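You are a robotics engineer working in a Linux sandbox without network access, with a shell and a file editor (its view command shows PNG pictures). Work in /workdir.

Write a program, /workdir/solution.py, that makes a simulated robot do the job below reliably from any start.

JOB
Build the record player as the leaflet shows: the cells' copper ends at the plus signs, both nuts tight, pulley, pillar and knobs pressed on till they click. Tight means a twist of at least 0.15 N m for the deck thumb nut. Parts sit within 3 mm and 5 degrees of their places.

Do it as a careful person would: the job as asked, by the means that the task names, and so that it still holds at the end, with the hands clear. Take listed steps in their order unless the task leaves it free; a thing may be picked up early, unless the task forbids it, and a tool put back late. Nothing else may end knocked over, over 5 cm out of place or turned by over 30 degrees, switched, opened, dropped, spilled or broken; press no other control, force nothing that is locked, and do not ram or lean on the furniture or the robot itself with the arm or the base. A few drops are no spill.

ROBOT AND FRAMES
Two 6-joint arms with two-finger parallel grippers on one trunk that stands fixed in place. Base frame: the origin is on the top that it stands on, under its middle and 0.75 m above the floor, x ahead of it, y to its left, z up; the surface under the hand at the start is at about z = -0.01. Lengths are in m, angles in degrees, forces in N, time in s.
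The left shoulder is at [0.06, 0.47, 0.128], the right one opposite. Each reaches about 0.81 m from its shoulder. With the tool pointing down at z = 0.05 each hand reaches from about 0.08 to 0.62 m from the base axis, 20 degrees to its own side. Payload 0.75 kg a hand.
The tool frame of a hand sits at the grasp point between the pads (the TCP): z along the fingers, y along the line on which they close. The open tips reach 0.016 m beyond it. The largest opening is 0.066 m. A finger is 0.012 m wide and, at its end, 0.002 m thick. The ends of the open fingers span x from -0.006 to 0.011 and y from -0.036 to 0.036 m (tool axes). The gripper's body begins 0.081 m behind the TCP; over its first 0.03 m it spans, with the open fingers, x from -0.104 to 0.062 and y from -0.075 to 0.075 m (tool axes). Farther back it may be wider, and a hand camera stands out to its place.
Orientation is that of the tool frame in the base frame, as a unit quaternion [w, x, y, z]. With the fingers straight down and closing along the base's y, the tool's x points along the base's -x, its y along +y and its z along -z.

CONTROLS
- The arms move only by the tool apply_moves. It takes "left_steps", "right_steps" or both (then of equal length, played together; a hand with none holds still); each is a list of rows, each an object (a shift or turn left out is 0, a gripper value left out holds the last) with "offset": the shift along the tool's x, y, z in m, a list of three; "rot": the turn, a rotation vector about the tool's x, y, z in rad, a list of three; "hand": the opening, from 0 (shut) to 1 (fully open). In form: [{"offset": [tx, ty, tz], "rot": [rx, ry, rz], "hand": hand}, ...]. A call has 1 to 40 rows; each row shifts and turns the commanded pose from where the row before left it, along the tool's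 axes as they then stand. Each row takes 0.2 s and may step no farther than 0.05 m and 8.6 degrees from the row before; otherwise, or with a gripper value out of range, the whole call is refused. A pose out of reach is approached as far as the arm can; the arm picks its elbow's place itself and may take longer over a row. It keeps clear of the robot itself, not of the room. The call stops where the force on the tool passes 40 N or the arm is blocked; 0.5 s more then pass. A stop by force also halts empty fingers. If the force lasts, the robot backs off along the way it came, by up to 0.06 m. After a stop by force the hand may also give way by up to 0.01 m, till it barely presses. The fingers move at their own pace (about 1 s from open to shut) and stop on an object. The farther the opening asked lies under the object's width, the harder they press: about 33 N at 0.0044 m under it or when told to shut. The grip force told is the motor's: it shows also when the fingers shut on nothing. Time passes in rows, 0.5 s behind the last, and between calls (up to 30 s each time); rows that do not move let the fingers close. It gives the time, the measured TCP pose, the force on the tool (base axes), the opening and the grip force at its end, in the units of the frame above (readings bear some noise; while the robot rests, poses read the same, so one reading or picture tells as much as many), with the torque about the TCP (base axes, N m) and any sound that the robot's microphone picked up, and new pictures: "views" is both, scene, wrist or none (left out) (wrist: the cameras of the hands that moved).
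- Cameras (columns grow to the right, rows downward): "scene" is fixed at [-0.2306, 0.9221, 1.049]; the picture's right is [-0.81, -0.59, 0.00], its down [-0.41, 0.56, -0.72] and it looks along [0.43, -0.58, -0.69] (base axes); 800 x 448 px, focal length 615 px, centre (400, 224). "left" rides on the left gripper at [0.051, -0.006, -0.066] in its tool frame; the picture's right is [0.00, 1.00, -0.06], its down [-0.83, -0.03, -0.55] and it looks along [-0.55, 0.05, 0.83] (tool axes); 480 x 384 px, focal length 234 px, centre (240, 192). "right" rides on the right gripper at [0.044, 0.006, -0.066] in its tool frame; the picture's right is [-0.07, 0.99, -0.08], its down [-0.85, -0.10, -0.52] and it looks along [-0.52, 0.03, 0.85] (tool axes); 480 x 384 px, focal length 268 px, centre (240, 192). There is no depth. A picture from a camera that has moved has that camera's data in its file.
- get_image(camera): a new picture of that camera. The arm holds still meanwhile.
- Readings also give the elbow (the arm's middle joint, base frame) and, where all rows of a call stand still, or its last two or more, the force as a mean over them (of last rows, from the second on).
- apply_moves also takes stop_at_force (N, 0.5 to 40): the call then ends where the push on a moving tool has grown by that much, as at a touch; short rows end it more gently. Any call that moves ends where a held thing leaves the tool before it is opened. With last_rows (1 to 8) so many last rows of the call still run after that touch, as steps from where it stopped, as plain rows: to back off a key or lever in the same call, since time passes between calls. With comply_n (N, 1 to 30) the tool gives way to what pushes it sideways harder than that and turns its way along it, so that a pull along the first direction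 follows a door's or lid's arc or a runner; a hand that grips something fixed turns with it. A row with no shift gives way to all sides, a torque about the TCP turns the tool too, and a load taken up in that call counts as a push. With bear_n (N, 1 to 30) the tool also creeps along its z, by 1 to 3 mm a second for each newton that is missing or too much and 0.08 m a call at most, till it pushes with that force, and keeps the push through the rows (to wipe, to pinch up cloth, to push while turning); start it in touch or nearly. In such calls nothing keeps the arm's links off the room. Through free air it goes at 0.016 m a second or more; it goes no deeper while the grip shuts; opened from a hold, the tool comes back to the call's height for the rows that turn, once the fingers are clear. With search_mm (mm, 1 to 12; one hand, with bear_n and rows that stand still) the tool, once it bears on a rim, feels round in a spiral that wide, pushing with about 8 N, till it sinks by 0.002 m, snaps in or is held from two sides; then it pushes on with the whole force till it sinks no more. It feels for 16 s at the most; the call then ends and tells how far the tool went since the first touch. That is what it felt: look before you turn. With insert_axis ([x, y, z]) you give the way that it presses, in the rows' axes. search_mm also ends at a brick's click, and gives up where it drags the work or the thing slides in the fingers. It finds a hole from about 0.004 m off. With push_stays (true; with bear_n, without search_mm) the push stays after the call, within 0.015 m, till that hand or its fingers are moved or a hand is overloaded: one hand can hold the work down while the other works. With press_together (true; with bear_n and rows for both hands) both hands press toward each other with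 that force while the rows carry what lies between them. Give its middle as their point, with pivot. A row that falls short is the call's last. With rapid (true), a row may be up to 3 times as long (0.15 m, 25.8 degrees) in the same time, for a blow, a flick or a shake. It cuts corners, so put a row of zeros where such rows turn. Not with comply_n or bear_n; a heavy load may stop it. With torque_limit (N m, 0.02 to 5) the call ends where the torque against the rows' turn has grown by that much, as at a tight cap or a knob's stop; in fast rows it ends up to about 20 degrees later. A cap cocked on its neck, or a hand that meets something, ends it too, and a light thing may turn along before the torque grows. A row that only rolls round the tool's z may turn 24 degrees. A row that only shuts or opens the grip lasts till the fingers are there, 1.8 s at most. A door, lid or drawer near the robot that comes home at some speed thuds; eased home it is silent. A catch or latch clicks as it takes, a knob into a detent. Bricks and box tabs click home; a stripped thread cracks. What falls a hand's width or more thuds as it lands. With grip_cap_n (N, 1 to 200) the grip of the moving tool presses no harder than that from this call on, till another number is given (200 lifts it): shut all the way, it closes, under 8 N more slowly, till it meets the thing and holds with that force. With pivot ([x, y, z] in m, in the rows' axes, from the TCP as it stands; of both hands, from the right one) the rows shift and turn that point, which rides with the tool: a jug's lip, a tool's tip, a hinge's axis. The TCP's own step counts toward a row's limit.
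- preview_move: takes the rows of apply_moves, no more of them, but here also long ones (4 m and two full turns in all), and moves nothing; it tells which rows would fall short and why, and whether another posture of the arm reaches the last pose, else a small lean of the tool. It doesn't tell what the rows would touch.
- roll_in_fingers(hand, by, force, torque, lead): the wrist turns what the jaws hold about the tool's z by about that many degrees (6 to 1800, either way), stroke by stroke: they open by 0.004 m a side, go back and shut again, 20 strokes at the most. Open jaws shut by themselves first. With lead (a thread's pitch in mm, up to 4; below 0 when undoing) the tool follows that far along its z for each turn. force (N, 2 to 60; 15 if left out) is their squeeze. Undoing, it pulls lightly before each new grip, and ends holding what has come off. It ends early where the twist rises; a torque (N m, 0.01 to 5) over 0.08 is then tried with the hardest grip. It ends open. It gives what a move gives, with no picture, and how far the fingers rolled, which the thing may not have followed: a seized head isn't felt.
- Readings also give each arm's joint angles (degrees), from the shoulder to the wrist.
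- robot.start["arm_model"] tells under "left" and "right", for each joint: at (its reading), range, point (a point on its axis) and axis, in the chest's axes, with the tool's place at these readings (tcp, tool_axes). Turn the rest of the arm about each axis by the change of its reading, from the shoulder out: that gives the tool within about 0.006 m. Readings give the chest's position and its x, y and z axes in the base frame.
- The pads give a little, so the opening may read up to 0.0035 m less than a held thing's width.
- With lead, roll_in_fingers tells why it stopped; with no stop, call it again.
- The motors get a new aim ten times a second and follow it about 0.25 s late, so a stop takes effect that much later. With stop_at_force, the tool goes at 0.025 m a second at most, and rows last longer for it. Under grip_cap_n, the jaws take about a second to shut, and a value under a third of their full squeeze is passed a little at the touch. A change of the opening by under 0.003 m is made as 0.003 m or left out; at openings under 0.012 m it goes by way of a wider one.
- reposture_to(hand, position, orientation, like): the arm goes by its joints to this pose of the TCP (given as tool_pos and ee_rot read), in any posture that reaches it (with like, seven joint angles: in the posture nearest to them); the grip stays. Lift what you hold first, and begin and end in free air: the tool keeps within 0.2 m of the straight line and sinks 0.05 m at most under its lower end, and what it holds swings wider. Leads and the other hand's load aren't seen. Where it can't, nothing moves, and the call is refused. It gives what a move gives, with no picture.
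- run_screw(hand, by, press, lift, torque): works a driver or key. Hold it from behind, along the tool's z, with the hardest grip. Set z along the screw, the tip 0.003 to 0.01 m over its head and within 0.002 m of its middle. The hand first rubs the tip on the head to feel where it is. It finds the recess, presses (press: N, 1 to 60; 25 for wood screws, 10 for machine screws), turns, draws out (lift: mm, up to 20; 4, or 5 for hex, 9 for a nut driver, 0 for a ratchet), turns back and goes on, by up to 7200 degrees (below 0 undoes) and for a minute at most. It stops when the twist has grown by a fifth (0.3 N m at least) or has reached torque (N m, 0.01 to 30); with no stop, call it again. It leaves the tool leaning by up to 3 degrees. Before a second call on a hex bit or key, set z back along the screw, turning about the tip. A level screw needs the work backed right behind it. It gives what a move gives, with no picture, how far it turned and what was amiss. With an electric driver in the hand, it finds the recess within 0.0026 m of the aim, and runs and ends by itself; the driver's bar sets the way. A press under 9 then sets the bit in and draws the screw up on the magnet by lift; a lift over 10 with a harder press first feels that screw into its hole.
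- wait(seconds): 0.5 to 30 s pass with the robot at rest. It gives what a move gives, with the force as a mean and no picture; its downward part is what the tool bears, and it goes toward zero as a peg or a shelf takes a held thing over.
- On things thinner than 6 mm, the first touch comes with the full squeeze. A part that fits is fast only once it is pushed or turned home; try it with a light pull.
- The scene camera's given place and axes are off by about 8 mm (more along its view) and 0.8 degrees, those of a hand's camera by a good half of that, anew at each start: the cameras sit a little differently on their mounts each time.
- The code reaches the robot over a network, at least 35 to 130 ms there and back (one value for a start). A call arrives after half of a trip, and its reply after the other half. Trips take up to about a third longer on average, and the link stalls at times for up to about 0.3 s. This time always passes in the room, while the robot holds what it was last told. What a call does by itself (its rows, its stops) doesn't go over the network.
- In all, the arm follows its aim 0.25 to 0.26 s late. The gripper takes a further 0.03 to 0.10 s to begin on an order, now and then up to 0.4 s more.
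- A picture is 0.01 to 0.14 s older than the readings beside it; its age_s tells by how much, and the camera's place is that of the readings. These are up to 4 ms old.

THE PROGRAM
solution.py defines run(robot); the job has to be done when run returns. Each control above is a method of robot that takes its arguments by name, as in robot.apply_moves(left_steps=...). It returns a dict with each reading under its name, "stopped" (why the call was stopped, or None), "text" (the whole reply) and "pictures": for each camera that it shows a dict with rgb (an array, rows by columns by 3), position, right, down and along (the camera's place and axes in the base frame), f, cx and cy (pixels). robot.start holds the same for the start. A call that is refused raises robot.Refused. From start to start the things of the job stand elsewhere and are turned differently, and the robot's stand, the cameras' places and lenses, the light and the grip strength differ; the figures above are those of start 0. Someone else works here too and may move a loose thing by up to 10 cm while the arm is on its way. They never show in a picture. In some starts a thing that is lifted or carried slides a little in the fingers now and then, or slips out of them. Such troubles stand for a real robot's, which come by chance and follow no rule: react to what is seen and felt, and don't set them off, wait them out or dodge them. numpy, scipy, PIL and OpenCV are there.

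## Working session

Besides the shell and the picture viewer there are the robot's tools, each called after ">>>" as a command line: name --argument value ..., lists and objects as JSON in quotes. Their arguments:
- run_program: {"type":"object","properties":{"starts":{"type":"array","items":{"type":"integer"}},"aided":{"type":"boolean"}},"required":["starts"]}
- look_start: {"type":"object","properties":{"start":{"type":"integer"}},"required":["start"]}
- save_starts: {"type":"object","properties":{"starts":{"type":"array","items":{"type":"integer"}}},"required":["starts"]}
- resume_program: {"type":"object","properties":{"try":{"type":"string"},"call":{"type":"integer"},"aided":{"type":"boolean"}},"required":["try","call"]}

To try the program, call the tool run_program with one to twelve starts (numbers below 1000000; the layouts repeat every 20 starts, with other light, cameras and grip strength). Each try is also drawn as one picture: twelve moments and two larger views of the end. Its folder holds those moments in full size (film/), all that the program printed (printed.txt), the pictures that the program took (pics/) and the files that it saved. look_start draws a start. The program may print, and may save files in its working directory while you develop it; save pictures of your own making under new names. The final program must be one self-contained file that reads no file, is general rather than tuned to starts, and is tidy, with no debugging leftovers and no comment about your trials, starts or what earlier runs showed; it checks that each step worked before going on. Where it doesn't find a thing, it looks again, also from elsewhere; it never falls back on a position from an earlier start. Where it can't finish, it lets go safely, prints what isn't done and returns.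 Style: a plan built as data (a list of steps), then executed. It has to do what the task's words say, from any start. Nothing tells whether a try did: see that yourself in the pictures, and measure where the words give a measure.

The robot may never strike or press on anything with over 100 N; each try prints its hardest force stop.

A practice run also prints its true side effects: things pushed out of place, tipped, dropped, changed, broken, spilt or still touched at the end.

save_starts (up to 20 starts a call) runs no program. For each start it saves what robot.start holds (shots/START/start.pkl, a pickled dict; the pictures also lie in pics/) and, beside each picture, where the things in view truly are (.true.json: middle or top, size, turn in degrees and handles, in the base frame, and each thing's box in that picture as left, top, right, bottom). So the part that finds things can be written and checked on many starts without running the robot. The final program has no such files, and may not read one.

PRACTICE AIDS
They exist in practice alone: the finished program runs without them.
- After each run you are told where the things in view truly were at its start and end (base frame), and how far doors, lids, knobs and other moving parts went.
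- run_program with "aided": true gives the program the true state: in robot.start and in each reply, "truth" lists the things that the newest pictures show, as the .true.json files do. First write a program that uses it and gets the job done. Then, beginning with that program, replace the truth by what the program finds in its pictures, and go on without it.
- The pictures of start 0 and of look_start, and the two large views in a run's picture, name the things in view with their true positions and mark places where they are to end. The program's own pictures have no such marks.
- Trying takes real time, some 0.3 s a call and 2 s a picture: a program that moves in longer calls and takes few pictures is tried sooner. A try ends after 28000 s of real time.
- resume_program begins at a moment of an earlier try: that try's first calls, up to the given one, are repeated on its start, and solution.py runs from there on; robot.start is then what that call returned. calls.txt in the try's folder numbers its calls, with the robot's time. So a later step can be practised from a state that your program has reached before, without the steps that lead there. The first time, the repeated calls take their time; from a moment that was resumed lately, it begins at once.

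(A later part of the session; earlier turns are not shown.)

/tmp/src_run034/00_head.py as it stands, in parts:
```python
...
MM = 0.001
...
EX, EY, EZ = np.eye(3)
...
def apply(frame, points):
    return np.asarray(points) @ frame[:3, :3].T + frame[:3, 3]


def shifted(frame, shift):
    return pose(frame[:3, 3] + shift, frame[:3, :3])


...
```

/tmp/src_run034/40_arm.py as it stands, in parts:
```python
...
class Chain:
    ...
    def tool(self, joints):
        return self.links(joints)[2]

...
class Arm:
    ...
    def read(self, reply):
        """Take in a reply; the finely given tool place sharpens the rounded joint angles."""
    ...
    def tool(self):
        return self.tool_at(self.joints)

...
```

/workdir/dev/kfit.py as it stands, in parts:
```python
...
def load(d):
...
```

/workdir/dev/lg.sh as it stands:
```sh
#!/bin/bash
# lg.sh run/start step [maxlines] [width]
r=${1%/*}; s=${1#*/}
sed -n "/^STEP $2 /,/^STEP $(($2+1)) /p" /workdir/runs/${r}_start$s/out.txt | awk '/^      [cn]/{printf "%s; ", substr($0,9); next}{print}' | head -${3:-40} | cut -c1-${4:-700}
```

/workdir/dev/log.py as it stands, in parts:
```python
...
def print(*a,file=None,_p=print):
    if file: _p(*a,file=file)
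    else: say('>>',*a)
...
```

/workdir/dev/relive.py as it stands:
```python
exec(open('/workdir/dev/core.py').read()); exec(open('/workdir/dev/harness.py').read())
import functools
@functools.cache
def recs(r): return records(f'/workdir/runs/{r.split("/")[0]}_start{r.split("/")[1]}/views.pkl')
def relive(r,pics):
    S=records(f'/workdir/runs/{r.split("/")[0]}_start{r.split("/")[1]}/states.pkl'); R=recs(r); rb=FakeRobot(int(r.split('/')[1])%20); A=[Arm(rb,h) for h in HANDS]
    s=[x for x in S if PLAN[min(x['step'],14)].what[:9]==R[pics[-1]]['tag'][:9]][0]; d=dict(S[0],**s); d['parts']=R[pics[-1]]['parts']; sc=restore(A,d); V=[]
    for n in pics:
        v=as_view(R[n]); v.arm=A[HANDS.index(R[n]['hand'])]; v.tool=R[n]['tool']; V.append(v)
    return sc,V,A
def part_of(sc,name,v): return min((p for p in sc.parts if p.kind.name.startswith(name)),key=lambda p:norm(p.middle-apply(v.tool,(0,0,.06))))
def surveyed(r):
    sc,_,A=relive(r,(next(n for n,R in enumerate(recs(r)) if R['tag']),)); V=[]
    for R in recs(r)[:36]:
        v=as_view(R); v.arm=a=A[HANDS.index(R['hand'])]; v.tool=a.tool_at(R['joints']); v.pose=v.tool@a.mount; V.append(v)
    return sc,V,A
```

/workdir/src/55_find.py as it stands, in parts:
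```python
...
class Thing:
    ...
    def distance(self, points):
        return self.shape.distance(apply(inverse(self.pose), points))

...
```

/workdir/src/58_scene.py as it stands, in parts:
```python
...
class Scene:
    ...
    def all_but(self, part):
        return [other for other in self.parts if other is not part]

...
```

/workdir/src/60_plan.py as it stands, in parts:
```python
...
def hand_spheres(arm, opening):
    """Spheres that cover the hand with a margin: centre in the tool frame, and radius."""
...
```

```bash
cd /workdir && ls -la tmp/scene*.pkl | head -30; python3 -c "
import pickle
for s in range(20): print(s,len(pickle.load(open(f'/workdir/tmp/scene{s}.pkl','rb'))['parts']),end='; ')"; echo; bash dev/lg.sh 034/72 11 16 2500 | tail -8; cat src/40_arm.py | sed -n 95,350p
```

```text
-rw-r--r-- 1 agent agent 1792814 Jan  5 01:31 tmp/scene0.pkl
-rw-r--r-- 1 agent agent 1795423 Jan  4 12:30 tmp/scene1.pkl
-rw-r--r-- 1 agent agent 1795241 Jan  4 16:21 tmp/scene10.pkl
-rw-r--r-- 1 agent agent 1795420 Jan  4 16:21 tmp/scene11.pkl
-rw-r--r-- 1 agent agent 1795423 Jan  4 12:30 tmp/scene12.pkl
-rw-r--r-- 1 agent agent 1795420 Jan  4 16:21 tmp/scene13.pkl
-rw-r--r-- 1 agent agent 1795244 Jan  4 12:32 tmp/scene14.pkl
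-rw-r--r-- 1 agent agent 1795420 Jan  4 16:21 tmp/scene15.pkl
-rw-r--r-- 1 agent agent 1795423 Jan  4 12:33 tmp/scene16.pkl
-rw-r--r-- 1 agent agent 1795420 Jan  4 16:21 tmp/scene17.pkl
-rw-r--r-- 1 agent agent 1792814 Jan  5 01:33 tmp/scene18.pkl
-rw-r--r-- 1 agent agent 1795420 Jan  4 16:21 tmp/scene19.pkl
-rw-r--r-- 1 agent agent 1795423 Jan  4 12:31 tmp/scene2.pkl
-rw-r--r-- 1 agent agent 1795244 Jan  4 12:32 tmp/scene3.pkl
-rw-r--r-- 1 agent agent 1792814 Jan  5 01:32 tmp/scene4.pkl
-rw-r--r-- 1 agent agent 1795241 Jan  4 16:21 tmp/scene5.pkl
-rw-r--r-- 1 agent agent 1795244 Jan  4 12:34 tmp/scene6.pkl
-rw-r--r-- 1 agent agent 1795420 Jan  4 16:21 tmp/scene7.pkl
-rw-r--r-- 1 agent agent 1795241 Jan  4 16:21 tmp/scene8.pkl
-rw-r--r-- 1 agent agent 1792814 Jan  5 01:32 tmp/scene9.pkl
0 2; 1 17; 2 17; 3 16; 4 2; 5 16; 6 16; 7 17; 8 16; 9 2; 10 16; 11 17; 12 17; 13 17; 14 16; 15 17; 16 17; 17 17; 18 2; 19 17; 
[-0.2 0.1 3.8] 0 1; [0.1 0.2 3.6] 0 9; [0.6 0.3 3.1] 0 12; [0.5 0.2 3.2] 0 -0; [0.5 0.4 3.2] +2 2; [0.6 0.5 3.1] +2 6; [0.6 0.5 3.0] +2 7; [0.4 0.3 -1.4] +2 1; [0.0 0.2 -4.0] 7 4; [-0.0 0.2 -4.4] 4 10; [-1.6 -1.6 -2.2] 0 -4; [0.5 -0.4 5.9] 0 -3; [0.2 -0.5 4.4] 0 1; [0.1 -0.5 4.0] 0 0; [0.2 -0.3 4.0] 0 10; [0.6 0.6 4.2] 0 -1; [0.9 0.7 4.1] +2 2; [1.1 0.6 4.1] +2 2; [1.3 0.5 4.0] +2 4; [1.3 0.6 3.9] +2 7; [-0.3 -0.0 4.2] 0 1; [-0.3 -0.1 4.0] 0 1; [-0.4 0.0 4.0] 0 6; [0.1 0.7 4.2] 0 -1; [0.3 0.7 4.3] +2 2; [0.4 0.7 4.2] +2 3; [0.4 0.7 4.1] +3 4; [0.6 0.8 4.0] +2 6; [0.6 0.9 4.0] +2 8; [0.5 0.5 4.3] 0 0; [0.3 0.3 4.3] 0 0; [0.3 0.1 4.1] 0 4; [1.1 1.0 4.1] 0 1; [1.4 1.2 4.1] 0 3; [2.4 2.1 4.1] 0 0; [2.5 2.2 4.0] +2 0; [2.5 2.4 3.9] +2 3; [2.7 2.5 3.9] +3 6; [2.6 2.4 3.9] +2 7; [-0.3 0.1 4.1] 0 1; [-1.8 -0.9 4.0] 0 1; [-1.3 -0.6 3.7] 0 -0; [-0.9 -0.0 3.4] 0 12; [-0.8 -0.1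 3.5] 0 -1; [-0.7 -0.0 3.5] +2 6; [-0.5 0.0 3.4] +2 5; [-0.5 0.0 3.1] +2 10; [-0.4 -0.1 3.4] 0 3; [-0.3 -0.1 3.3] 0 10; [0.0 0.2 2.4] 0 9; [0.0 0.2 2.5] 0 -0; [0.2 0.3 2.5] +2 3; [0.7 0.5 2.0] +3 9; [0.7 0.1 2.7] 0 2; [0.7 0.2 2.2] 0 4; [0.7 0.4 2.1] 0 5; [0.6 0.5 2.1] 0 -1; [0.7 0.7 2.1] +2 1; [1.0 0.9 1.6] +2 4; [1.0 1.0 1.3] +2 8; [0.4 0.6 1.5] 0 -1; [0.5 0.3 1.6] 0 -2; [0.8 0.1 2.7] 0 -3; [0.9 0.1 2.5] 0 -0; [0.4 0.3 0.4] 0 9; [0.3 0.3 0.4] 0 -2; [0.3 0.4 0.4] +2 1; [0.4 0.6 0.4] +2 6; [0.5 0.6 0.3] +2 6; [0.5 0.6 0.3] +2 13;   NOT IN pecks 8 at [0.5 0.6 0.3] lean 14
    grip moved [-0.0 -0.0 0.0] [0.0 0.0 -0.0] pic 153
    sight deck 0.78 [-1.5 -1.5 0.5]
[1.2 0.6 4.2] 0 3; [1.6 1.3 3.7] 0 0; [1.4 1.3 4.0] 0 0; [1.2 1.2 4.1] 0 2; [1.2 1.1 4.1] 0 3; [0.9 0.9 4.3] 0 1; [0.6 1.0 4.3] 0 1; [0.8 1.2 4.2] 0 4; [1.3 1.3 3.5] 0 -1; [2.0 2.0 3.7] +2 2; [2.0 1.6 0.1] +2 0; [2.0 1.6 -0.1] 2 1; [2.0 1.7 -0.2] +2 4; [2.0 1.8 -0.2] +3 6; [2.0 1.8 -0.3] +2 6; [2.1 1.9 -0.3] +2 13; [2.0 1.7 0.3] 0 -2; [1.2 1.0 0.6] 0 -3; [1.0 0.8 0.8] 0 -4; [-0.4 -0.6 1.4] 0 -3; [-0.0 -0.7 0.8] 0 -2; [-0.3 -0.5 -0.1] 0 3; [-0.2 -0.5 -0.0] 0 1; [-0.2 -0.5 -0.1] +2 3; [-0.1 -0.5 -0.1] +3 6; [-0.1 -0.4 -0.2] +2 7; [-0.1 -0.4 -0.2] +2 9; [-0.2 -0.2 0.5] 0 -2; [-0.5 0.0 1.1] 0 -5; [-0.5 0.1 0.8] 0 2; [-0.1 -0.2 -0.1] 0 9; [-0.0 -0.4 -0.1] 0 2; [-0.1 -0.4 -0.1] +2 2; [0.0 -0.4 -0.2] +2 5; [0.0 -0.3 -0.3] +2 6; [0.1 -0.2 -0.3] +2 13; [0.1 -0.4 0.0] 0 -0; [1.8 1.4 5.0] 0 -0; [1.3 0.4 3.4] 0 0; [0.6 0.2 1.2] 0 7; [0.5 0.2 0.9] 0 4; [0.3 0.3 1.0] 0 1; [0.3 0.3 0.9] +2 2; [0.4 0.6 0.5] +2 2; [0.6 0.8 0.2] +2 12; [0.0 0.9 1.6] 0 -2; [-0.1 0.6 1.4] 0 -2; [0.1 0.3 0.4] 0 9; [0.1 0.1 0.2] 0 1; [0.4 0.1 0.1] +2 2; [0.4 0.0 0.1] +2 4; [0.4 0.1 -0.1] +2 9; [0.2 -0.0 0.4] 0 -2; [0.1 -0.0 0.4] 0 -5; [0.0 -0.1 0.5] 0 -6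; [-0.3 -0.4 0.6] 0 -6; [-0.6 -0.7 0.9] 0 -5; [-1.6 -1.4 1.5] 0 -5; [-1.2 -0.6 1.3] 0 -0; [-0.8 -0.4 1.0] 0 8; [-0.8 -0.3 1.0] 0 1; [-0.6 -0.3 1.0] +2 2; [-0.5 -0.2 0.9] +2 7; [0.3 -0.4 2.1] 0 -2; [0.8 -0.3 1.5] 0 8; [0.8 -0.2 1.4] 0 5; [1.0 0.1 1.2] 0 0; [0.9 0.3 1.2] +2 2; [1.0 0.5 1.0] +2 3; [1.0 0.5 0.9] +3 5; [1.1 0.6 0.8] +2 9; [-0.8 1.8 3.0] 0 0; [-1.3 0.9 2.2] 0 2; [-0.7 1.7 1.7] 0 3; [-0.2 2.7 1.4] 0 -1; [1.4 2.8 0.7] +2 5; [1.3 2.7 0.6] +2 2; [1.5 2.8 0.7] +2 6; [1.6 3.0 0.5] +2 7;   NOT IN pecks 8 at [1.6 3.0 0.5] lean 14
    grip moved [0.6 0.0 0.0] [0.0 -0.1 -0.0] pic 154
    sight deck 0.36 [0.0 0.1 0.5]
[0.1 1.4 4.4] 0 3; [-0.3 0.4 0.7] 0 2; [0.5 -0.0 0.3] 0 -1; [0.6 0.5 0.5] 0 5; [1.0 0.9 0.4] 0 -1; [1.2 1.1 0.2] +2 2; [1.4 1.1 0.2] +2 5; [1.3 1.0 0.1] +2 5; [1.5 1.1 0.1] +2 8; [-2.6 -0.7 2.7] 0 -3; [-1.8 0.3 2.0] 0 3; [-0.7 0.7 0.7] 0 5; [-0.3 0.8 0.5] 0 -1; [0.5 2.3 0.2] +2 5; [0.5 2.3 0.2] +2 2; [0.7 2.4 0.0] +2 9; [-1.3 -1.7 1.1] 0 -2; [-1.0 -1.5 0.0] 0 2; [-1.1 -1.4 -0.4] 0 8; [-1.2 -1.3 -0.4] 0 8; [1.2 -1.1 2.7] 0 -2; [0.8 -0.9 1.8] 0 4; [1.2 -0.6 0.4] 0 9; [1.9 0.1 0.8] 0 0; [2.2 0.7 0.2] +2 2; [2.5 1.2 -0.3] +2 1; [2.5 1.4 -0.2] +2 9; [0.1 1.6 2.4] 0 -3; [-0.4 1.6 0.8] 0 4; [0.2 1.8 0.4] 0 7; [0.7 2.2 0.5] 0 -1; [1.2 2.9 -0.1] +2 1; [1.3 3.2 -0.3] +2 9; [2.6 -1.1 2.8] 0 -2; [2.4 -1.6 0.8] 0 1; [3.8 -0.4 -0.1] 0 4; [4.2 0.5 -0.7] 0 -1; [4.9 1.3 -1.6] +2 1; [5.9 2.5 -1.3] 0 1; [6.3 3.0 -2.6] +2 5; [6.5 3.0 -2.8] 0 -0; [7.0 3.5 -3.2] +2 1; [7.1 3.8 -3.3] +2 4; [7.1 3.8 -3.4] +2 5; [7.5 3.6 -4.8] +2 6; [7.7 3.7 -6.3] 7 3;   IN pecks 6 at [7.7 3.7 -6.3] lean 14
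[7.8 3.9 -6.3] 0 9;   bore 7.0  went 0.0 left 6.7 F 9


class Arm:
    """One arm. Joint angles are the motors' readings; poses are true ones, as far as the arm is calibrated."""

    def __init__(self, robot, name):
        self.robot, self.name = robot, name
        model = robot.start["arm_model"][name]
        self.chain = Chain(np.add(model["point"][1], (0, 0, robot.start["chest position"][2])))
        self.side = np.sign(self.chain.shoulder[1])
        self.zero_error = np.zeros(6)       # true joint angles minus their readings
        self.stand_error = self.wrist_error = np.eye(4)
        self.lag = np.zeros((2, 6))         # what the friction model misses, going down and going up
        self.held = self.hold = self.grip = None    # the part in the fingers, by what, and its pose in the tool frame
        self.clicks, self.pops = 0, []      # how often something clicked home, and where something popped loose
        self.setbacks = []                  # joint angles at which the present step went wrong
        self.refusals = 0                   # how often the robot has kept the hand off its own body
        self.read(robot.start)
        self.guess_aim()
        shot = robot.start["pictures"][name]
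        axes = Rotation.from_matrix(np.transpose([shot["right"], shot["down"], shot["along"]])).as_matrix()
        self.mount = inverse(self.tool) @ pose(shot["position"], axes)      # the camera in the tool frame

    def call(self, control, **arguments):
        """Use one of the robot's controls, and note what it heard and met."""
        try:
            reply = getattr(self.robot, control)(**arguments)
        except self.robot.Refused as refusal:
            raise Trouble(f"{control} was refused: {refusal}") from None
        heard = " ".join(line for line in reply["text"].splitlines() if line.startswith("heard"))
        self.clicks += "snap" in heard or "click" in heard
        self.pops += [self.tool[:3, 3]] * ("pop" in heard)
        self.refusals += "robot's body" in reply["text"]
        return reply

    def keep_link(self):
        """Ask something that moves nothing, so that the link does not lie idle through a long computation."""
        self.call("preview_move", **{self.name + "_steps": [{}]})

    def read(self, reply):
        """Take in a reply; the finely given tool place sharpens the rounded joint angles."""
        value = {key[len(self.name) + 1:]: item for key, item in reply.items() if key.startswith(self.name + "_")}
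        self.posture = value["joint angles"]
        rough = np.radians(np.delete(self.posture, 2)) * np.where((1, 0, 0, 1, 0, 1), -self.side, 1)
        tool = self.chain.tool(rough)
        rows = np.vstack([self.chain.jacobian(rough)[:3] / (0.08 * MM), np.eye(6) / (0.03 * DEG)])
        miss = np.r_[(value["tool_pos"] - tool[:3, 3]) / (0.08 * MM), np.zeros(6)]
        self.joints = rough + np.linalg.lstsq(rows, miss, rcond=None)[0]
        self.force = np.array(value.get("mean force", value["ft_force"]), float)
        self.torque = np.array(value["ft_torque"], float)
        self.opening, self.squeeze = value["grip_width"], value["grip_force"]

    @property
    def tool(self):
        return self.tool_at(self.joints)

    @property
    def twist(self):
        """The torque with which the wrist turns clockwise."""
        return -self.torque @ self.tool[:3, 2]

    def tool_at(self, joints):
        return self.stand_error @ self.chain.tool(joints + self.zero_error) @ self.wrist_error

    def joints_for(self, tool):
        return self.chain.joints(inverse(self.stand_error) @ tool @ inverse(self.wrist_error)) - self.zero_error

    def reaches(self, tool):
        joints = self.joints_for(tool)
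        return ((joints > JOINT_LOW) & (joints < JOINT_HIGH)).all(-1)

    def sag(self, joints):
        return self.chain.gravity(joints, self.held.kind.kilos if self.held else 0.0) / STIFFNESS

    def friction(self, joints):
        return FRICTION + FRICTION_PER_LOAD * abs(self.chain.gravity(joints))

    def lead(self, joints, way):
        """How far the aim must lie from these joint angles for each joint to arrive going that way."""
        return way * self.friction(joints) + abs(way) * np.where(way > 0, self.lag[1], self.lag[0]) - self.sag(joints)

    def row_to(self, tool):
        """The row that takes the commanded pose to this one; what rounding leaves over goes into the next row."""
        step = np.rint(to_twist(inverse(self.command) @ tool) / ROW_GRAIN) * ROW_GRAIN
        self.command = self.command @ from_twist(step)
        return {"offset": step[:3].tolist(), "rot": step[3:].tolist()}

    def send(self, aims, opening=None, rest=0, **options):
        """Lead the motors' aim through these joint angles, one row each unless a step is too long for that."""
        rows, widest = [], (24 if options.get("rapid") else 8) * DEG
        for aim in aims:
            step = to_twist(inverse(self.command) @ self.chain.tool(aim))
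            count = int(max(norm(step[:3]) / 0.045, norm(step[3:]) / widest, abs(aim - self.aim).max() / 0.5)) + 1
            rows += [self.row_to(tool) for tool in self.chain.tool(np.linspace(self.aim, aim, count + 1)[1:])]
            self.aim = np.array(aim)
        rows += [{} for _ in range(max(rest, not rows))]
        if opening is not None:
            rows[len(aims) // 3]["hand"] = float(np.clip(opening / FULL_OPENING, 0, 1))
        for first in range(0, len(rows), 40):
            reply = self.call("apply_moves", **{self.name + "_steps": rows[first:first + 40]}, **options)
            self.read(reply)
            if reply["stopped"] or "out of reach" in reply["text"]:
                self.guess_aim()
                reason = reply["stopped"] or f"out of the {self.name} arm's reach"
                raise (Resisted if "force" in reason or "torque" in reason else Trouble)(reason)

    def guess_aim(self):
        """At the start and after a stop, the motors aim to hold the arm about where it is."""
        self.aim, self.sure_of_aim = self.joints - self.sag(self.joints), False
        self.command = self.chain.tool(self.aim)

    def confirm_aim(self):
        """Rows are relative, so an aim that is in doubt is set anew; the hand must be in free air."""
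        if not self.sure_of_aim:
            quaternion = np.roll(Rotation.from_matrix(self.command[:3, :3]).as_quat(), 1)
            self.read(self.call("reposture_to", hand=self.name, position=self.command[:3, 3].tolist(),
                                orientation=quaternion.tolist(), like=list(self.posture)))
            self.sure_of_aim = True

    def aims_along(self, path):
        """Aims that lie ahead of these joint angles by the sag and the friction; and each joint's last run."""
        aims, before, run = [], self.joints, np.zeros(6)
        slack = 0.7 * self.friction(before)
        idle = np.clip(self.aim - before + self.sag(before), -slack, slack)
        for joints in path:
            step = (joints - before) * (abs(joints - before) > 0.025 * DEG)
            run, before = np.where(step * run < 0, 0, run) + step, before + step
            aims.append(joints + self.lead(joints, np.sign(run)) + idle * (run == 0))
        return np.array(aims), run

    def follow(self, path, **options):
        """Move through free air along joint angles, and learn from where the arm comes to rest."""
        aims, run = self.aims_along(path)
        self.send(aims, **options)
        miss = np.clip(path[-1] - self.joints, -0.5 * DEG, 0.5 * DEG)
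        self.lag[(run > 0).astype(int), range(6)] += 0.4 * miss * (abs(run) > 0.3 * DEG) * self.sure_of_aim
        self.lag = np.clip(self.lag, -0.6 * DEG, 0.6 * DEG)

    def nudge(self, aims, push=0.0):
        """Three small steps of the aim, with a downward push on top."""
        bend = -push * self.chain.jacobian(self.joints + self.zero_error)[2] / STIFFNESS
        self.send(aims + bend + np.outer((WIGGLE, -WIGGLE, 0), np.eye(6)[5]))

    def relax(self):
        """Take the pull off the joints."""
        self.send([self.joints - self.sag(self.joints) + self.lag.mean(0)])

    def creep(self, tool, push=0.0):
        """Make for a pose close by, which something may bar."""
        goal = np.clip(self.joints_for(tool), JOINT_LOW, JOINT_HIGH)
        self.nudge(self.aims_along(self.joints + np.outer((0.4, 0.8, 1.0), goal - self.joints))[0], push)

    def settle(self, tool, tolerance):
        """Creep through free air till the tool is at the pose, or stands on something."""
        beyond = np.zeros(3)
        for _ in range(6):
            self.creep(shifted(tool, beyond))
            miss = (tool - self.tool)[:3, 3]
            if norm(miss / tolerance) < 1 or self.force[2] > 2 * TOUCH:
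                break
            beyond += 0.5 * miss

    def lower(self, goal, limit=TOUCH):
        """Creep down to the goal's height, yielding to the sides, unless the push reaches the limit or it clicks.

        Returns the distance that is left.
        """
        push, left, heard, stalled = 0.0, (self.tool - goal)[2, 3], self.clicks, False
        while left > 0 and self.clicks == heard:
            if stalled:
                more = np.clip(min(0.8 * (limit - self.force[2]), self.force[2]), 2.5, 7)
                self.nudge(self.aim, more)
                push += more
            else:
                push = max(push - 3, 0)
                self.creep(pose(self.tool[:3, 3] - 2.5 * MM * EZ, goal[:3, :3]), push)
            before, left = left, (self.tool - goal)[2, 3]
            stalled = before - left < 0.8 * MM
            if stalled and (self.force[2] > limit or push >= 1.5 * limit):
                break
        return left

    def glide(self, goal, way, push=0.0):
        """Go that way along the line to the goal, uncorrected so that no joint turns back, unless the tool is held up.

        Returns the distance that is left.
        """
        left = (goal - self.tool)[:3, 3] @ way
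        marks = np.linspace(left, 0, 1 + max(round(left / (2.5 * MM)), 0))
        for start, end in zip(marks, marks[1:]):
            path = self.joints_for(np.array([shifted(goal, -mark * way) for mark in np.linspace(start, end, 4)]))
            self.nudge([joints + self.lead(joints, np.sign(path[-1] - path[0])) for joints in path[1:]], push)
            left = (goal - self.tool)[:3, 3] @ way
            if left - end > 4 * MM:
                break
        return left

    def go(self, stations, pace=1.0, **options):
        """Move through joint angles at an even pace, easing in and out."""
        corners = [self.joints] + list(stations)
        fine = np.vstack([np.linspace(a, b, 12) for a, b in zip(corners, corners[1:])])
        tools = self.chain.tool(fine)
        turns = Rotation.from_matrix(np.swapaxes(tools[:-1, :3, :3], 1, 2) @ tools[1:, :3, :3]).magnitude()
        shifts = np.diff(tools[:, :3, 3], axis=0) * (1, 1, 2)
        length = np.r_[0, np.cumsum(np.maximum(norm(shifts) / 0.04, turns / (7 * DEG)) + 1e-9)] / pace
        speed = np.r_[0.4, np.ones(int(length[-1])), 0.6, 0.25, 0.08] if length[-1] > 0.1 else np.array([0.7, 0.3])
        marks = np.cumsum(speed) / speed.sum() * length[-1]
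        self.follow(np.transpose([np.interp(marks, length, column) for column in fine.T]), **options)

    def slide(self, tool, **options):
        """Move in a straight line to a tool pose."""
        step = to_twist(inverse(self.tool) @ tool)
        shares = np.linspace(0, 1, 2 + int(norm(step[:3]) / 0.01))[1:]
        stations = [self.joints_for(self.tool @ from_twist(share * step)) for share in shares]
        self.go(np.clip(stations, JOINT_LOW, JOINT_HIGH), **options)

    def fingers(self, opening):
        self.send([], opening=opening, rest=2)

    def shut_on(self, width):
        """Shut the fingers; tells whether they hold something of this width."""
        self.send([], opening=0.0, rest=2)
        if self.opening > width:
            self.send([], rest=3)
        return -4.5 * MM < self.opening - width < 2 * MM

    def picture(self):
        return HandView(self, self.call("get_image", camera=self.name)["pictures"][self.name])


class HandView(View):
    """A hand camera's picture, with the arm's readings at that moment."""

    def __init__(self, arm, shot):
        super().__init__(shot["rgb"], shot["f"], (shot["cx"], shot["cy"]), arm.mount)
        self.arm, self.joints, self.opening = arm, arm.joints, arm.opening
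        self.place()

    def place(self):
        """Apply the arm's present calibration, and mask the fingers."""
        self.pose = self.arm.mount
        self.free = np.ones_like(self.free)
        for side, beam in itertools.product((1, -1), FINGER_BEAMS):
            corners = np.array([(x, side * (self.opening / 2 / MM + y), z)
                                for z, *edges, thick in beam for x in edges for y in (0, thick)]) * MM
            cv2.fillConvexPoly(self.free, cv2.convexHull(np.rint(self.project(corners)).astype(np.int32)), 0)
        self.free = cv2.erode(self.free, np.ones((5, 5)), borderValue=0)
        self.tool = self.arm.tool_at(self.joints)
        self.pose = self.tool @ self.arm.mount


# Cross-sections of a finger's beams and bridge: z, from x, to x, thickness (mm, tool axes).
FINGER_BEAMS = (((15.9, -1.5, 8.8, 0.9), (-5.3, -4.9, 4.7, 8), (-35, -9.6, 0, 16.5), (-62, -15, -5, 19)),
                ((15.9, -1.5, 8.8, 0.9), (-5.3, 4.7, 14.1, 7.5), (-38, 13.5, 22.5, 17.5)),
                ((-38, 13.5, 22.5, 17.5), (-47, 20, 31, 20), (-60, 20, 31, 20)),
                ((-55, -14, 30, 20), (-70, -14, 24, 20)))
```

```bash
cd /workdir && python3 dev/show.py 3 330 034/72:151 034/72:152 034/72:153 034/72:154 034/72:168 034/72:169; cat dev/t_scene.py; cat dev/show.py
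```

```text
exec(open('/workdir/dev/core.py').read()); exec(open('/workdir/dev/harness.py').read())
for st in map(int,sys.argv[1:]):
    rb,arms,views=load_survey(st); t0=time.time(); A=list(arms.values()); sc=Scene(A,views)
    m=misfits(views,(sc.case,sc.deck,sc.board)).reshape(2,-1); c=[t for t in truth(st) if t['name']=='record player case'][0]
    print(st,'%.0fs'%(time.time()-t0),*('%.1f %.1f |'%(np.median(r),np.sort(r)[-2]) for r in m),'size %.1f'%((280*sc.unit-c['size'][0])/MM),((sc.case.pose[:3,3]-np.r_[c['centre'][:2],c['foot_top_z'][0]])/MM).round(1))
    pickle.dump(dump(sc,A),open(f'/workdir/tmp/scene{st}.pkl','wb'))
exec(open('/workdir/dev/core.py').read())
# usage: show.py cols size  run:pic[:kind] ...   (kind: crop on that part; "-" no overlay)
import functools
@functools.cache
def recs(r): return records(glob.glob(f'/workdir/runs/{r.split("/")[0]}_start{r.split("/")[1]}/views.pkl')[0])
def draw(spec,size):
    r,n,*k=spec.split(':'); R=recs(r)[int(n)]; v=as_view(R); v.rgb=(255*(v.rgb/255)**.7).astype(np.uint8); k=k[0] if k else ''
    items=[(nm,KN[nm].build(Shape(R['unit']/MM)),p) for nm,p in R['parts'] or []]
    if R['held']: items.insert(0,(R['held'],KN[R['held']].build(Shape(R['unit']/MM)),R['tool']@R['grip']))
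    items.sort(key=lambda i:(not i[0].startswith(k.strip('-+') or '?'),norm(apply(i[2],i[1].middle)-R['tool'][:3,3])))
    it=[i[1:] for i in items]
    if k.endswith('+'): return cv2.putText(overlay(v,[i[1:] for i in items if i[0].startswith(k[:-1])][:1],k=size/384),spec,(3,14),0,.45,(0,255,255))
    if k.strip('-'): it=it[:1]
    if k.strip('-'):
        im=overlay(v,it,size,pad=1.7,dots='-' not in k)
    else: im=overlay(v,it,k=size/384,dots='-' not in k)
    return cv2.putText(im,spec,(3,14),0,.45,(0,255,255))
if __name__=='__main__': mont([draw(s,int(sys.argv[2])) for s in sys.argv[3:]],int(sys.argv[1]),'/workdir/tmp/a.png')
```

View /workdir/tmp/a.png

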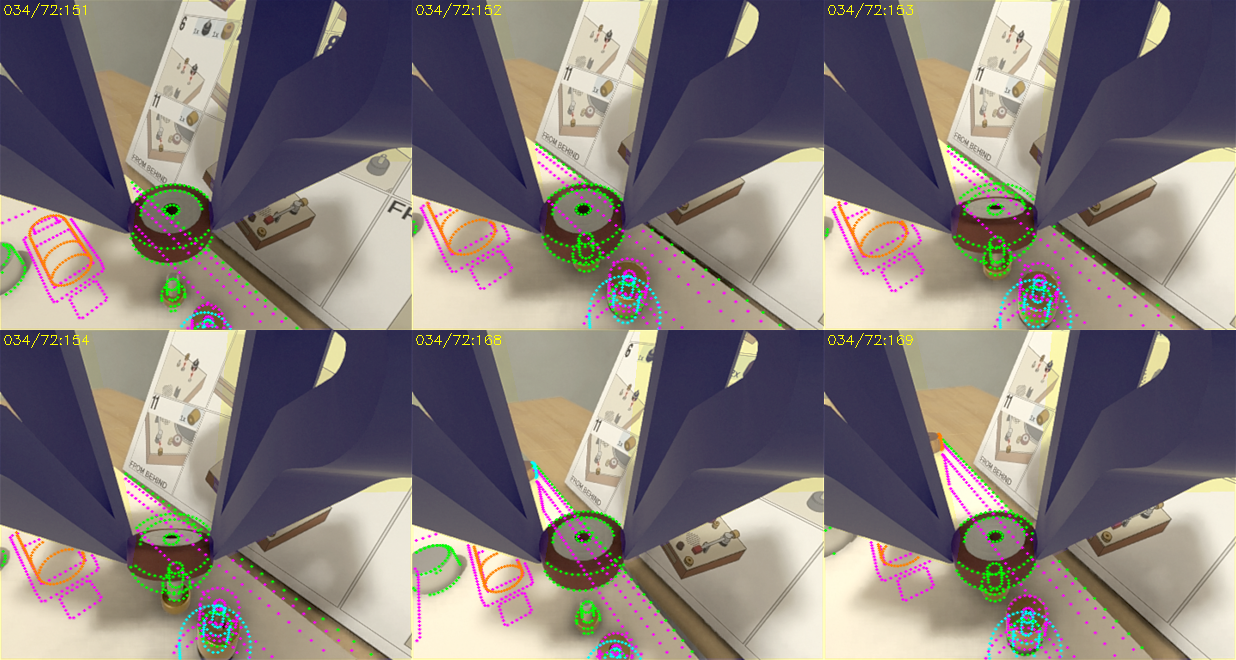

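```bash
cd /workdir && cat > tmp/t.py <<'E'
exec(open('/workdir/dev/relive.py').read())
for n in (152,169):
    sc,V,A=relive('034/72',(n,)); v=V[0]; R=recs('034/72')[n]; arm=v.arm
    idl=part_of(sc,'idler',v); tool=shifted(v.tool,-3.4*MM*EZ); S=hand_spheres(arm,R['opening'])
    c=apply(tool,S[:,:3])
    for th in sc.fixtures+sc.all_but(idl):
        g=th.distance(c)-S[:,3]
        if g.min()<.03: print(n,th.kind and th.kind.name,'%.1f'%(g.min()/MM),S[g.argmin()]/MM)
    print(np.degrees(R['joints']), tool[:3,3], R['grip'][:3,3]/MM)
E
python3 tmp/t.py; python3 dev/mv.py 034/72 2>/dev/null | head -3; cat dev/mv.py
```

```text
152 case 14.2 [   0.    0. -200.   48.]
152 deck 12.7 [  8.43 -15.04  15.3    1.18]
152 pulley 6.6 [  8.43 -15.04  15.3    1.18]
152 motor 12.0 [  8.43 -15.04  15.3    1.18]
[45.6  42.22 51.7   3.3  69.5  -3.8 ] [ 0.47 -0.04  0.09] [ 5.07  0.16 19.1 ]
169 case 17.5 [   0.    0. -200.   48.]
169 deck 12.2 [ 8.43 14.94 15.3   1.18]
169 pulley 9.2 [  8.43 -14.94  15.3    1.18]
169 motor 14.6 [  8.43 -14.94  15.3    1.18]
[ 44.71  40.53  54.51   5.7   68.89 -13.5 ] [ 0.47 -0.04  0.09] [ 4.4   0.14 18.38]
130 l [-0.3  2.6  1.2 -0.1  0.5 -0.1]; 131 l [-0.3  3.2  1.6 -0.2  0.5  0. ]; 132 l [-0.3  3.8  2.1 -0.3  0.5  0. ]; 133 l [-0.3  4.3  2.3 -0.3  0.5  0. ]; 175 l [ 0.2  2.5  1.1  0.1 -0.  -0.1]; 176 l [ 0.2  3.1  1.5  0.1 -0.  -0.2]; 177 l [ 0.2  3.5  1.8  0.1 -0.1 -0.2]; 178 l [ 0.2  4.1  2.1  0.1 -0.  -0.2]; 179 l [ 0.2  4.3  2.2  0.1 -0.  -0.2]; 180 l [ 0.2  4.5  2.3  0.2 -0.  -0.2]; 708 r [-0.2  2.7  1.7  0.2  0.2  0. ]; 746 r [ 0.2  2.8  1.4  0.   0.6 -0.1]; exec(open('/workdir/dev/core.py').read())
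r=sys.argv[1].split('/'); M=records(f'/workdir/runs/{r[0]}_start{r[1]}/moves.pkl')
rb=FakeRobot(int(r[1])%20); A={h:Arm(rb,h) for h in HANDS}
if len(sys.argv)>2:
    for i in range(int(sys.argv[2]),int(sys.argv[3])):
        n,q0,a0,aims,q,F,T,o,s,k=M[i]
        a=A[n]; aim=aims[-1] if len(aims) else a0
        print(i,n[0],len(aims),'q',np.round(q/DEG,1),'aim-q',np.round((aim+a.sag(q)-q)/DEG,1),'p',np.round(a.chain.tool(q)[:3,3]/MM,1),'F',np.round(F),'%.1f'%(o/MM))
else:
    for i,(n,q0,a0,aims,q,F,T,o,s,k) in enumerate(M):
        aim=aims[-1] if len(aims) else a0; d=(aim+A[n].sag(q)-q)/DEG
        if abs(d[:5]).max()>2.5: print(i,n[0],np.round(d,1),end='; ')
```

```bash
cd /workdir && cat src/20_kit.py; sed -n 1,95p src/40_arm.py
```

```text
# ---------------------------------------------------------------------------
# The kit at its nominal size (mm); the deck's axes are the case's when it is on
# ---------------------------------------------------------------------------

# Colours against the board's grey: log red/green, log blue/green and log brightness; means, then spreads.
PAINTS = {
    "grey": ((0.0, 0.0, 0.0), (0.05, 0.05, 0.25)),
    "cream": ((0.06, -0.15, 0.55), (0.05, 0.06, 0.2)),
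    "wood": ((0.43, -0.42, -0.1), (0.08, 0.12, 0.3)),
    "pine": ((0.29, -0.47, -0.3), (0.08, 0.1, 0.4)),
    "black": ((0.05, -0.06, -1.0), (0.06, 0.09, 0.4)),
    "dark": ((0.03, -0.03, -0.75), (0.05, 0.06, 0.3)),
    "steel": ((0.05, -0.06, 0.2), (0.06, 0.08, 0.45)),
    "brass": ((0.27, -0.85, -0.3), (0.08, 0.22, 0.35)),
    "copper": ((0.58, -0.62, -0.5), (0.12, 0.2, 0.35)),
    "brown": ((0.28, -0.18, -0.65), (0.09, 0.1, 0.35)),
    "red": ((0.82, -0.07, -0.35), (0.24, 0.13, 0.35)),
    "teal": ((-0.53, -0.02, -0.25), (0.14, 0.08, 0.35)),
    "blue": ((-0.11, 0.28, -1.0), (0.1, 0.14, 0.45)),
}

FLOOR, RIM, DECK_TOP, DECK_THICKNESS = 10, 45, 50.4, 4
BOARD_HALF, BOARD_THICKNESS = (430, 180), 12
STUDS = ((122, -82), (-122, 82))
HOLDERS = ((-60, 36), (-60, -36))
KNOB_SHAFTS = ((36, -80), (76, -80))
MOTOR_AXIS, SPEAKER_AXIS, PILLAR_AXIS, IDLER_AXIS, PLATTER_AXIS = (61.5, 65.8), (70, -20), (108, 55), (37.5, 65.8), (-35, 5)
ARM_REST, TUBE_HEIGHT = (108, -12.2), 9


def build_board(shape):
    shape.spacing = 15
    return shape.block((*np.negative(BOARD_HALF), -BOARD_THICKNESS), (*BOARD_HALF, 0), "grey")


def build_case(shape):
    shape.spacing = 5
    shape.tray((0, 0), (140, 100), 8, 3.6, FLOOR, RIM, "wood").solid((0, 0, FLOOR / 2), (132, 92, FLOOR / 2))
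    shape.spacing = 3
    for x, y in HOLDERS:
        shape.tray((x, y), (29.6, 16.9), 3.4, FLOOR, FLOOR, 20.3, "black")
        for sign, paint in ((42, "red"), (-42, "black")):
            shape.polygon([(x + sign + 9 * i, y + 9 * j, FLOOR) for i, j in SQUARE])
            for i, j in SQUARE:
                shape.patch((x + sign + 5.5 * i, y + 5.5 * j, FLOOR), (2, 2), paint, 0.6)
    for x, y in STUDS:
        shape.block((x - 10, y - 10, FLOOR), (x + 10, y + 10, RIM), "pine")
        shape.lathe([(3, RIM, "steel"), (3, 63, "steel"), (0, 63, None)], (x, y, 0), rounding=1)
    for axis, outer, inner, top in ((MOTOR_AXIS, 18.3, 15.5, 18), (SPEAKER_AXIS, 17.6, 14.2, 16)):
        shape.lathe([(outer + 5, FLOOR, None), (outer, FLOOR, "black"), (outer, top, "black"), (inner, top, "black"),
                     (inner, FLOOR, None), (0, FLOOR, None)], (*axis, 0), filled=False)
    return shape


def build_deck(shape):
    shape.spacing = 6
    shape.block((-140, -100, -DECK_THICKNESS), (140, 100, 0), "cream")
    shape.spacing = 2
    for axis, radius in ((STUDS[0], 3.3), (STUDS[1], 3.3), (MOTOR_AXIS, 6.4), (PILLAR_AXIS, 4.9)):
        shape.circle((*axis, 0), radius)
    for hole in np.array(list(itertools.product(range(-4, 5), repeat=2))):
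        if hole @ hole < 18:
            shape.circle((*(SPEAKER_AXIS + 5.21 * hole), 0), 1.2, least=4, widths=(5.2, 5.2), crease=0.4)
    shape.lathe([(15, 0, None), (11.8, 0, "steel"), (11.8, 14.4, "steel"), (10.3, 15.9, "steel"), (0, 15.9, None)],
                (*PLATTER_AXIS, 0)).circle((*PLATTER_AXIS, 15.9), 10.3)
    for axis, collar, top in ((IDLER_AXIS, 4.8, 14.4), (KNOB_SHAFTS[0], 2.9, 11.8), (KNOB_SHAFTS[1], 2.9, 11.8)):
        shape.lathe([(9, 0, None), (5.9, 0, "steel"), (5.9, collar, "steel"), (2.9, collar, "steel"),
                     (2.9, top, "steel"), (0, top, None)], (*axis, 0), rounding=0.5)
    x, y = ARM_REST
    shape.block((x - 7.5, y - 3.55, 0), (x + 7.5, y + 3.55, 20.8), "black")
    for side in (1, -1):
        shape.block((x + 4.5 * side, y - 3.55, 20.8), (x + 7.5 * side, y + 3.55, 29), "black")
    return shape


def build_tone_arm(shape):
    shape.lathe([(0, 0, "steel"), (9, 0, "steel"), (9, 18, "steel"), (0, 18, None)], rounding=0.5)
    shape.lathe([(3, -91, "steel"), (3, -8.5, None)], (0, 0, TUBE_HEIGHT), EY)
    shape.lathe([(4, 8.5, "steel"), (4, 16, "steel"), (2.9, 16, "steel"), (2.9, 34.4, "steel"), (0, 34.4, None)],
                (0, 0, TUBE_HEIGHT), EY, rounding=0.4)
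    return shape.block((-7.5, -113.6, 1), (7.5, -91, 13.3), "red", rounding=0.6)


def turned_from(*profile, rounding=0.6):
    return lambda shape: shape.lathe(profile, rounding=rounding)


def ring(radius, height, bore, paint):
    return turned_from((0, 0, None), (bore, 0, paint), (radius, 0, paint), (radius, height, paint),
                       (bore, height, None), (0, height, None))


@dataclass(frozen=True)
class Hold:
    """A portion of a part that the fingers can take across its axis."""
    middle: tuple
    width: float
    bite: float                 # how far the fingertips reach beyond the middle
    axis: tuple = (0, 0, 1)
    one_way: bool = False       # the fingers close along the portion's x only
    spare: bool = False         # good only for taking the part out of a tight spot


def around_or_by_ends(low, high, width, bite):
    middle = (0, 0, (low + high) / 2)
    return (Hold(middle, width, bite), Hold(middle, high - low, 4, (1, 0, 0), one_way=True, spare=True),
            Hold(middle, width, bite - 4, spare=True))


@dataclass(frozen=True)
class Kind:
    name: str
    build: object
    holds: tuple = ()
    paint: str = None           # the colour that gives it away
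    mark: tuple = None          # the middle and the radius of that colour
    tilts: tuple = (0,)         # the ways it may lie: turns about its y axis, in degrees
    rests: tuple = (0,)         # the tilts at which it may be set down
    nods: tuple = ()            # more ways it may lie: turns about its x axis
    is_round: bool = True       # the same all round its z axis
    two_way: bool = False       # the same upside down
    rim: tuple = None           # the radius and the height of a circle that shows from above
    kilos: float = 0.0


BOARD = Kind("board", build_board)
CASE = Kind("case", build_case)
DECK = Kind("deck", build_deck, (Hold((*PLATTER_AXIS, 8), 23.4, 5.3, one_way=True),), rests=(), is_round=False,
            kilos=0.2)
SPEAKER = Kind(
    "speaker",
    turned_from((0, 0, "steel"), (14, 0, "steel"), (14, 17, "steel"), (26, 17, "steel"), (26, 27, "steel"),
                (23, 27, "dark"), (23, 28, "dark"), (0, 28, None), rounding=1.0),
    (Hold((0, 0, 22), 52, 8),), "dark", (0, 0, 24, 20), (0, 25, 57, 180), (0, 57), rim=(25, 27), kilos=0.06)
MOTOR = Kind(
    "motor",
    turned_from((0, 0, "steel"), (14.8, 0, "steel"), (14.8, 11.2, "blue"), (14.8, 21, "steel"), (14.8, 30, "steel"),
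                (5, 30, "steel"), (5, 44, "steel"), (2, 44, "steel"), (2, 53, "steel"), (0, 53, None), rounding=1.0),
    (Hold((0, 0, 21), 30, 7), Hold((0, 0, 21), 30, 3, spare=True)), "blue", (0, 0, 16, 24), (0, 25, 90), (0, 90),
    rim=(15, 30), kilos=0.06)
CELL = Kind(
    "cell",
    turned_from((0, -25, "teal"), (12.8, -25, "teal"), (12.8, 9.2, "copper"), (12.8, 24, "copper"), (0, 24, None),
                rounding=1.2),
    around_or_by_ends(-25, 25, 26, 6), "teal", (0, 0, -8, 14), (70, 90, 110, 0, 180), (90,), kilos=0.06)
NUT = Kind("nut", ring(12.1, 12, 2.8, "brass"), around_or_by_ends(0, 12, 25, 3.5), "brass", (0, 0, 7, 12),
           (0, 28, 55, 90), (0, 25), two_way=True, rim=(12, 11))
PULLEY = Kind("pulley", ring(6.9, 12, 1.9, "brass"), around_or_by_ends(0, 12, 14, 3.5), "brass", (0, 0, 7, 7),
              (0, 40, 90), (0, 20, 90), two_way=True)
WEIGHT = Kind("counterweight", ring(8.85, 13.8, 3.05, "brass"), around_or_by_ends(0, 13.8, 18, 3.0), "brass",
              (0, 0, 7, 9), (0, 67, 90), (0, 90), two_way=True)
KNOB = Kind(
    "knob",
    turned_from((0, 0, None), (3, 0, "brown"), (10.8, 0, "brown"), (10.8, 16, "brown"), (0, 16, None), rounding=1.6),
    around_or_by_ends(0, 16, 22, 5.5), "brown", (0, 0, 9, 11), (0, 28, 55, 90, 180), (0, 90), rim=(10.5, 15))
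IDLER = Kind(
    "idler",
    turned_from((0, 0, "red"), (15.9, 0, "red"), (15.9, 9, "red"), (11.2, 9, "steel"), (11.2, 9.8, "steel"),
                (2.7, 9.8, None), (0, 9.8, None), rounding=0.5),
    (Hold((0, 0, 5), 32, 2.5),), "red", (0, 0, 7, 20), (0, 25, 90, 180), (0, 90))
PILLAR = Kind(
    "pillar",
    turned_from((0, 0, "steel"), (4.3, 0, "steel"), (4.3, 10, "dark"), (10.9, 10, "dark"), (10.9, 26, "dark"),
                (2.8, 26, "steel"), (2.8, 40, "steel"), (0, 40, None)),
    (Hold((0, 0, 18), 22, 5.3), Hold((0, 0, 18), 22, 2.2, spare=True)), "dark", (0, 0, 18, 11), (0, 75, 90, 105), (90,))
PLATTER = Kind(
    "platter",
    turned_from((0, 0, "steel"), (77.9, 0, "steel"), (77.9, 8.5, "steel"), (73.8, 8.5, "dark"), (73.8, 10, "dark"),
                (18.6, 10, "steel"), (18.6, 22, "steel"), (2.5, 22, "steel"), (2.5, 25, "steel"), (0, 25, None),
                rounding=1.2),
    (Hold((0, 0, 16), 38, 3.4),), "dark", (0, 0, 10, 75), (0, 8), rim=(76, 9), kilos=0.25)
TONE_ARM = Kind("tone arm", build_tone_arm,
                (Hold((0, 0, 9), 18, 6, one_way=True), Hold((0, -35, TUBE_HEIGHT), 6, 4, (0, 1, 0), spare=True)),
                "red", (0, -102, 8, 10), (0, 90, -90), (0, 25, -25, 90), (-8, -4, 4, 8), is_round=False)
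STAND = Kind("pillar's stand", lambda shape: shape.block((-12, -12, 0), (12, 12, 12), "cream").circle((0, 0, 12), 5.5),
             (), "cream", (0, 0, 9, 13), is_round=False)
KINDS = (SPEAKER, MOTOR, CELL, NUT, PULLEY, WEIGHT, KNOB, IDLER, PILLAR, PLATTER, TONE_ARM, STAND)
# ---------------------------------------------------------------------------
# The arms: kinematics, sag and friction, and moves
# ---------------------------------------------------------------------------

UPPER_ARM, UPPER_BEND, FOREARM, WRIST_TO_TCP = 0.30586, 0.19596, 0.3, 0.19977
LONGEST_REACH = 0.593       # with a straighter elbow the readings stray from the truth
JOINT_LOW = np.radians([-170, -100, 30, -120, 12, -171])
JOINT_HIGH = np.radians([170, 67, 156, 120, 123, 171])
STIFFNESS = np.array([70.0, 360, 340, 70, 70, 10])          # N m / rad
FRICTION = np.radians([0.24, 0.2, 0.3, 0.06, 0.07, 0.3])    # the lag of each unloaded joint
FRICTION_PER_LOAD = np.radians([0, 0.06, 0.06, 0, 0, 0])
WIGGLE = 0.65 * DEG         # a roll that makes the motors take up steps too small to be followed alone
ROW_GRAIN = np.repeat((0.1 * MM, 0.01 * DEG), 3)        # to which the robot rounds a row's shift and turn
TOUCH, FIRM, HARD = 7.0, 30.0, 37.0     # pushes as read (N), of which the joints' friction takes about 3
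FULL_OPENING = 0.066
FINGERTIP = 15.9 * MM       # along the tool's z
PAD_MIDDLE, PAD_HALF = 3.7 * MM, 5.1 * MM       # along the tool's x
BETWEEN_PADS = np.array([PAD_MIDDLE, 0, FINGERTIP - 3 * MM])
DOWN = np.diag([-1.0, 1, -1])


def about(axis, angles):
    """Rotations about a coordinate axis, for an array of angles."""
    i, j = (axis + 1) % 3, (axis + 2) % 3
    out = np.zeros(np.shape(angles) + (3, 3))
    out[..., axis, axis] = 1
    out[..., i, i] = out[..., j, j] = np.cos(angles)
    out[..., j, i] = np.sin(angles)
    out[..., i, j] = -out[..., j, i]
    return out


def leaning(yaw, lean=0.0):
    """Tool axes with the fingers down, the camera looking along yaw and the tips swung that way by lean."""
    return about(2, yaw) @ about(1, -np.asarray(lean)) @ DOWN


class Chain:
    """The nominal kinematics of one arm; joints and poses may come in batches."""

    def __init__(self, shoulder):
        self.shoulder = np.array(shoulder, float)

    def links(self, joints):
        """A point on each joint's axis, the axes, and the tool's pose."""
        q = np.moveaxis(joints, -1, 0)
        waist = about(2, q[0])
        elbow = self.shoulder + UPPER_ARM * (waist @ about(1, q[1] + UPPER_BEND))[..., 2]
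        forearm = waist @ about(1, q[1] + q[2]) @ about(2, q[3])
        wrist = elbow + FOREARM * forearm[..., 2]
        tool = np.zeros(q.shape[1:] + (4, 4)) + np.eye(4)
        tool[..., :3, :3] = forearm @ about(1, q[4]) @ about(2, q[5])
        tool[..., :3, 3] = wrist + WRIST_TO_TCP * tool[..., :3, 2]
        shoulder = self.shoulder + 0 * elbow
        axes = waist[..., 2], waist[..., 1], waist[..., 1], forearm[..., 2], forearm[..., 1], tool[..., :3, 2]
        return np.stack([shoulder, shoulder, elbow, wrist, wrist, wrist], -2), np.stack(axes, -2), tool

    def tool(self, joints):
        return self.links(joints)[2]

    def jacobian(self, joints):
        points, axes, tool = self.links(joints)
        return np.c_[np.cross(axes, tool[:3, 3] - points), axes].T

    def gravity(self, joints, load=0.0):
        """The torque of the arm's own weight and of a load (kg) on each joint."""
        points, axes, tool = self.links(joints)
        shoulder, _, elbow, wrist = points[:4]
        torque = np.zeros(6)
        for kilos, centre, carried_by in ((0.8, shoulder + 0.68 * (elbow - shoulder), 2),
                                          (0.74, elbow + 0.63 * (wrist - elbow), 3),
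                                          (0.8, wrist + tool[:3, :3] @ (-0.012, 0, 0.085), 5), (load, tool[:3, 3], 5)):
            torque[:carried_by] += dot(np.cross(centre - points, -9.81 * kilos * EZ), axes)[:carried_by]
        return torque

    def joints(self, tool):
        """Joint angles for a tool pose; out of reach, the elbow comes out straighter than its limit."""
        x, y, z = np.moveaxis(tool[..., :3, 3] - WRIST_TO_TCP * tool[..., :3, 2] - self.shoulder, -1, 0)
        cosine = (x * x + y * y + z * z - UPPER_ARM ** 2 - FOREARM ** 2) / (2 * UPPER_ARM * FOREARM)
        bend = np.arccos(np.clip(cosine, -1, 1))
        lift = np.arctan2(np.hypot(x, y), z) - np.arctan2(FOREARM * np.sin(bend), UPPER_ARM + FOREARM * np.cos(bend))
        waist = np.arctan2(y, x)
        rest = np.swapaxes(about(2, waist) @ about(1, lift + bend), -1, -2) @ tool[..., :3, :3]
        return np.stack([waist, lift - UPPER_BEND, bend + UPPER_BEND,
                         np.arctan2(rest[..., 1, 2], rest[..., 0, 2]), np.arccos(np.clip(rest[..., 2, 2], -1, 1)),
                         np.arctan2(rest[..., 2, 1], -rest[..., 2, 0])], -1)


class Trouble(Exception):
    """A step did not go as planned; it may be tried again."""


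class Resisted(Trouble):
    """A move was stopped by force or torque."""
```

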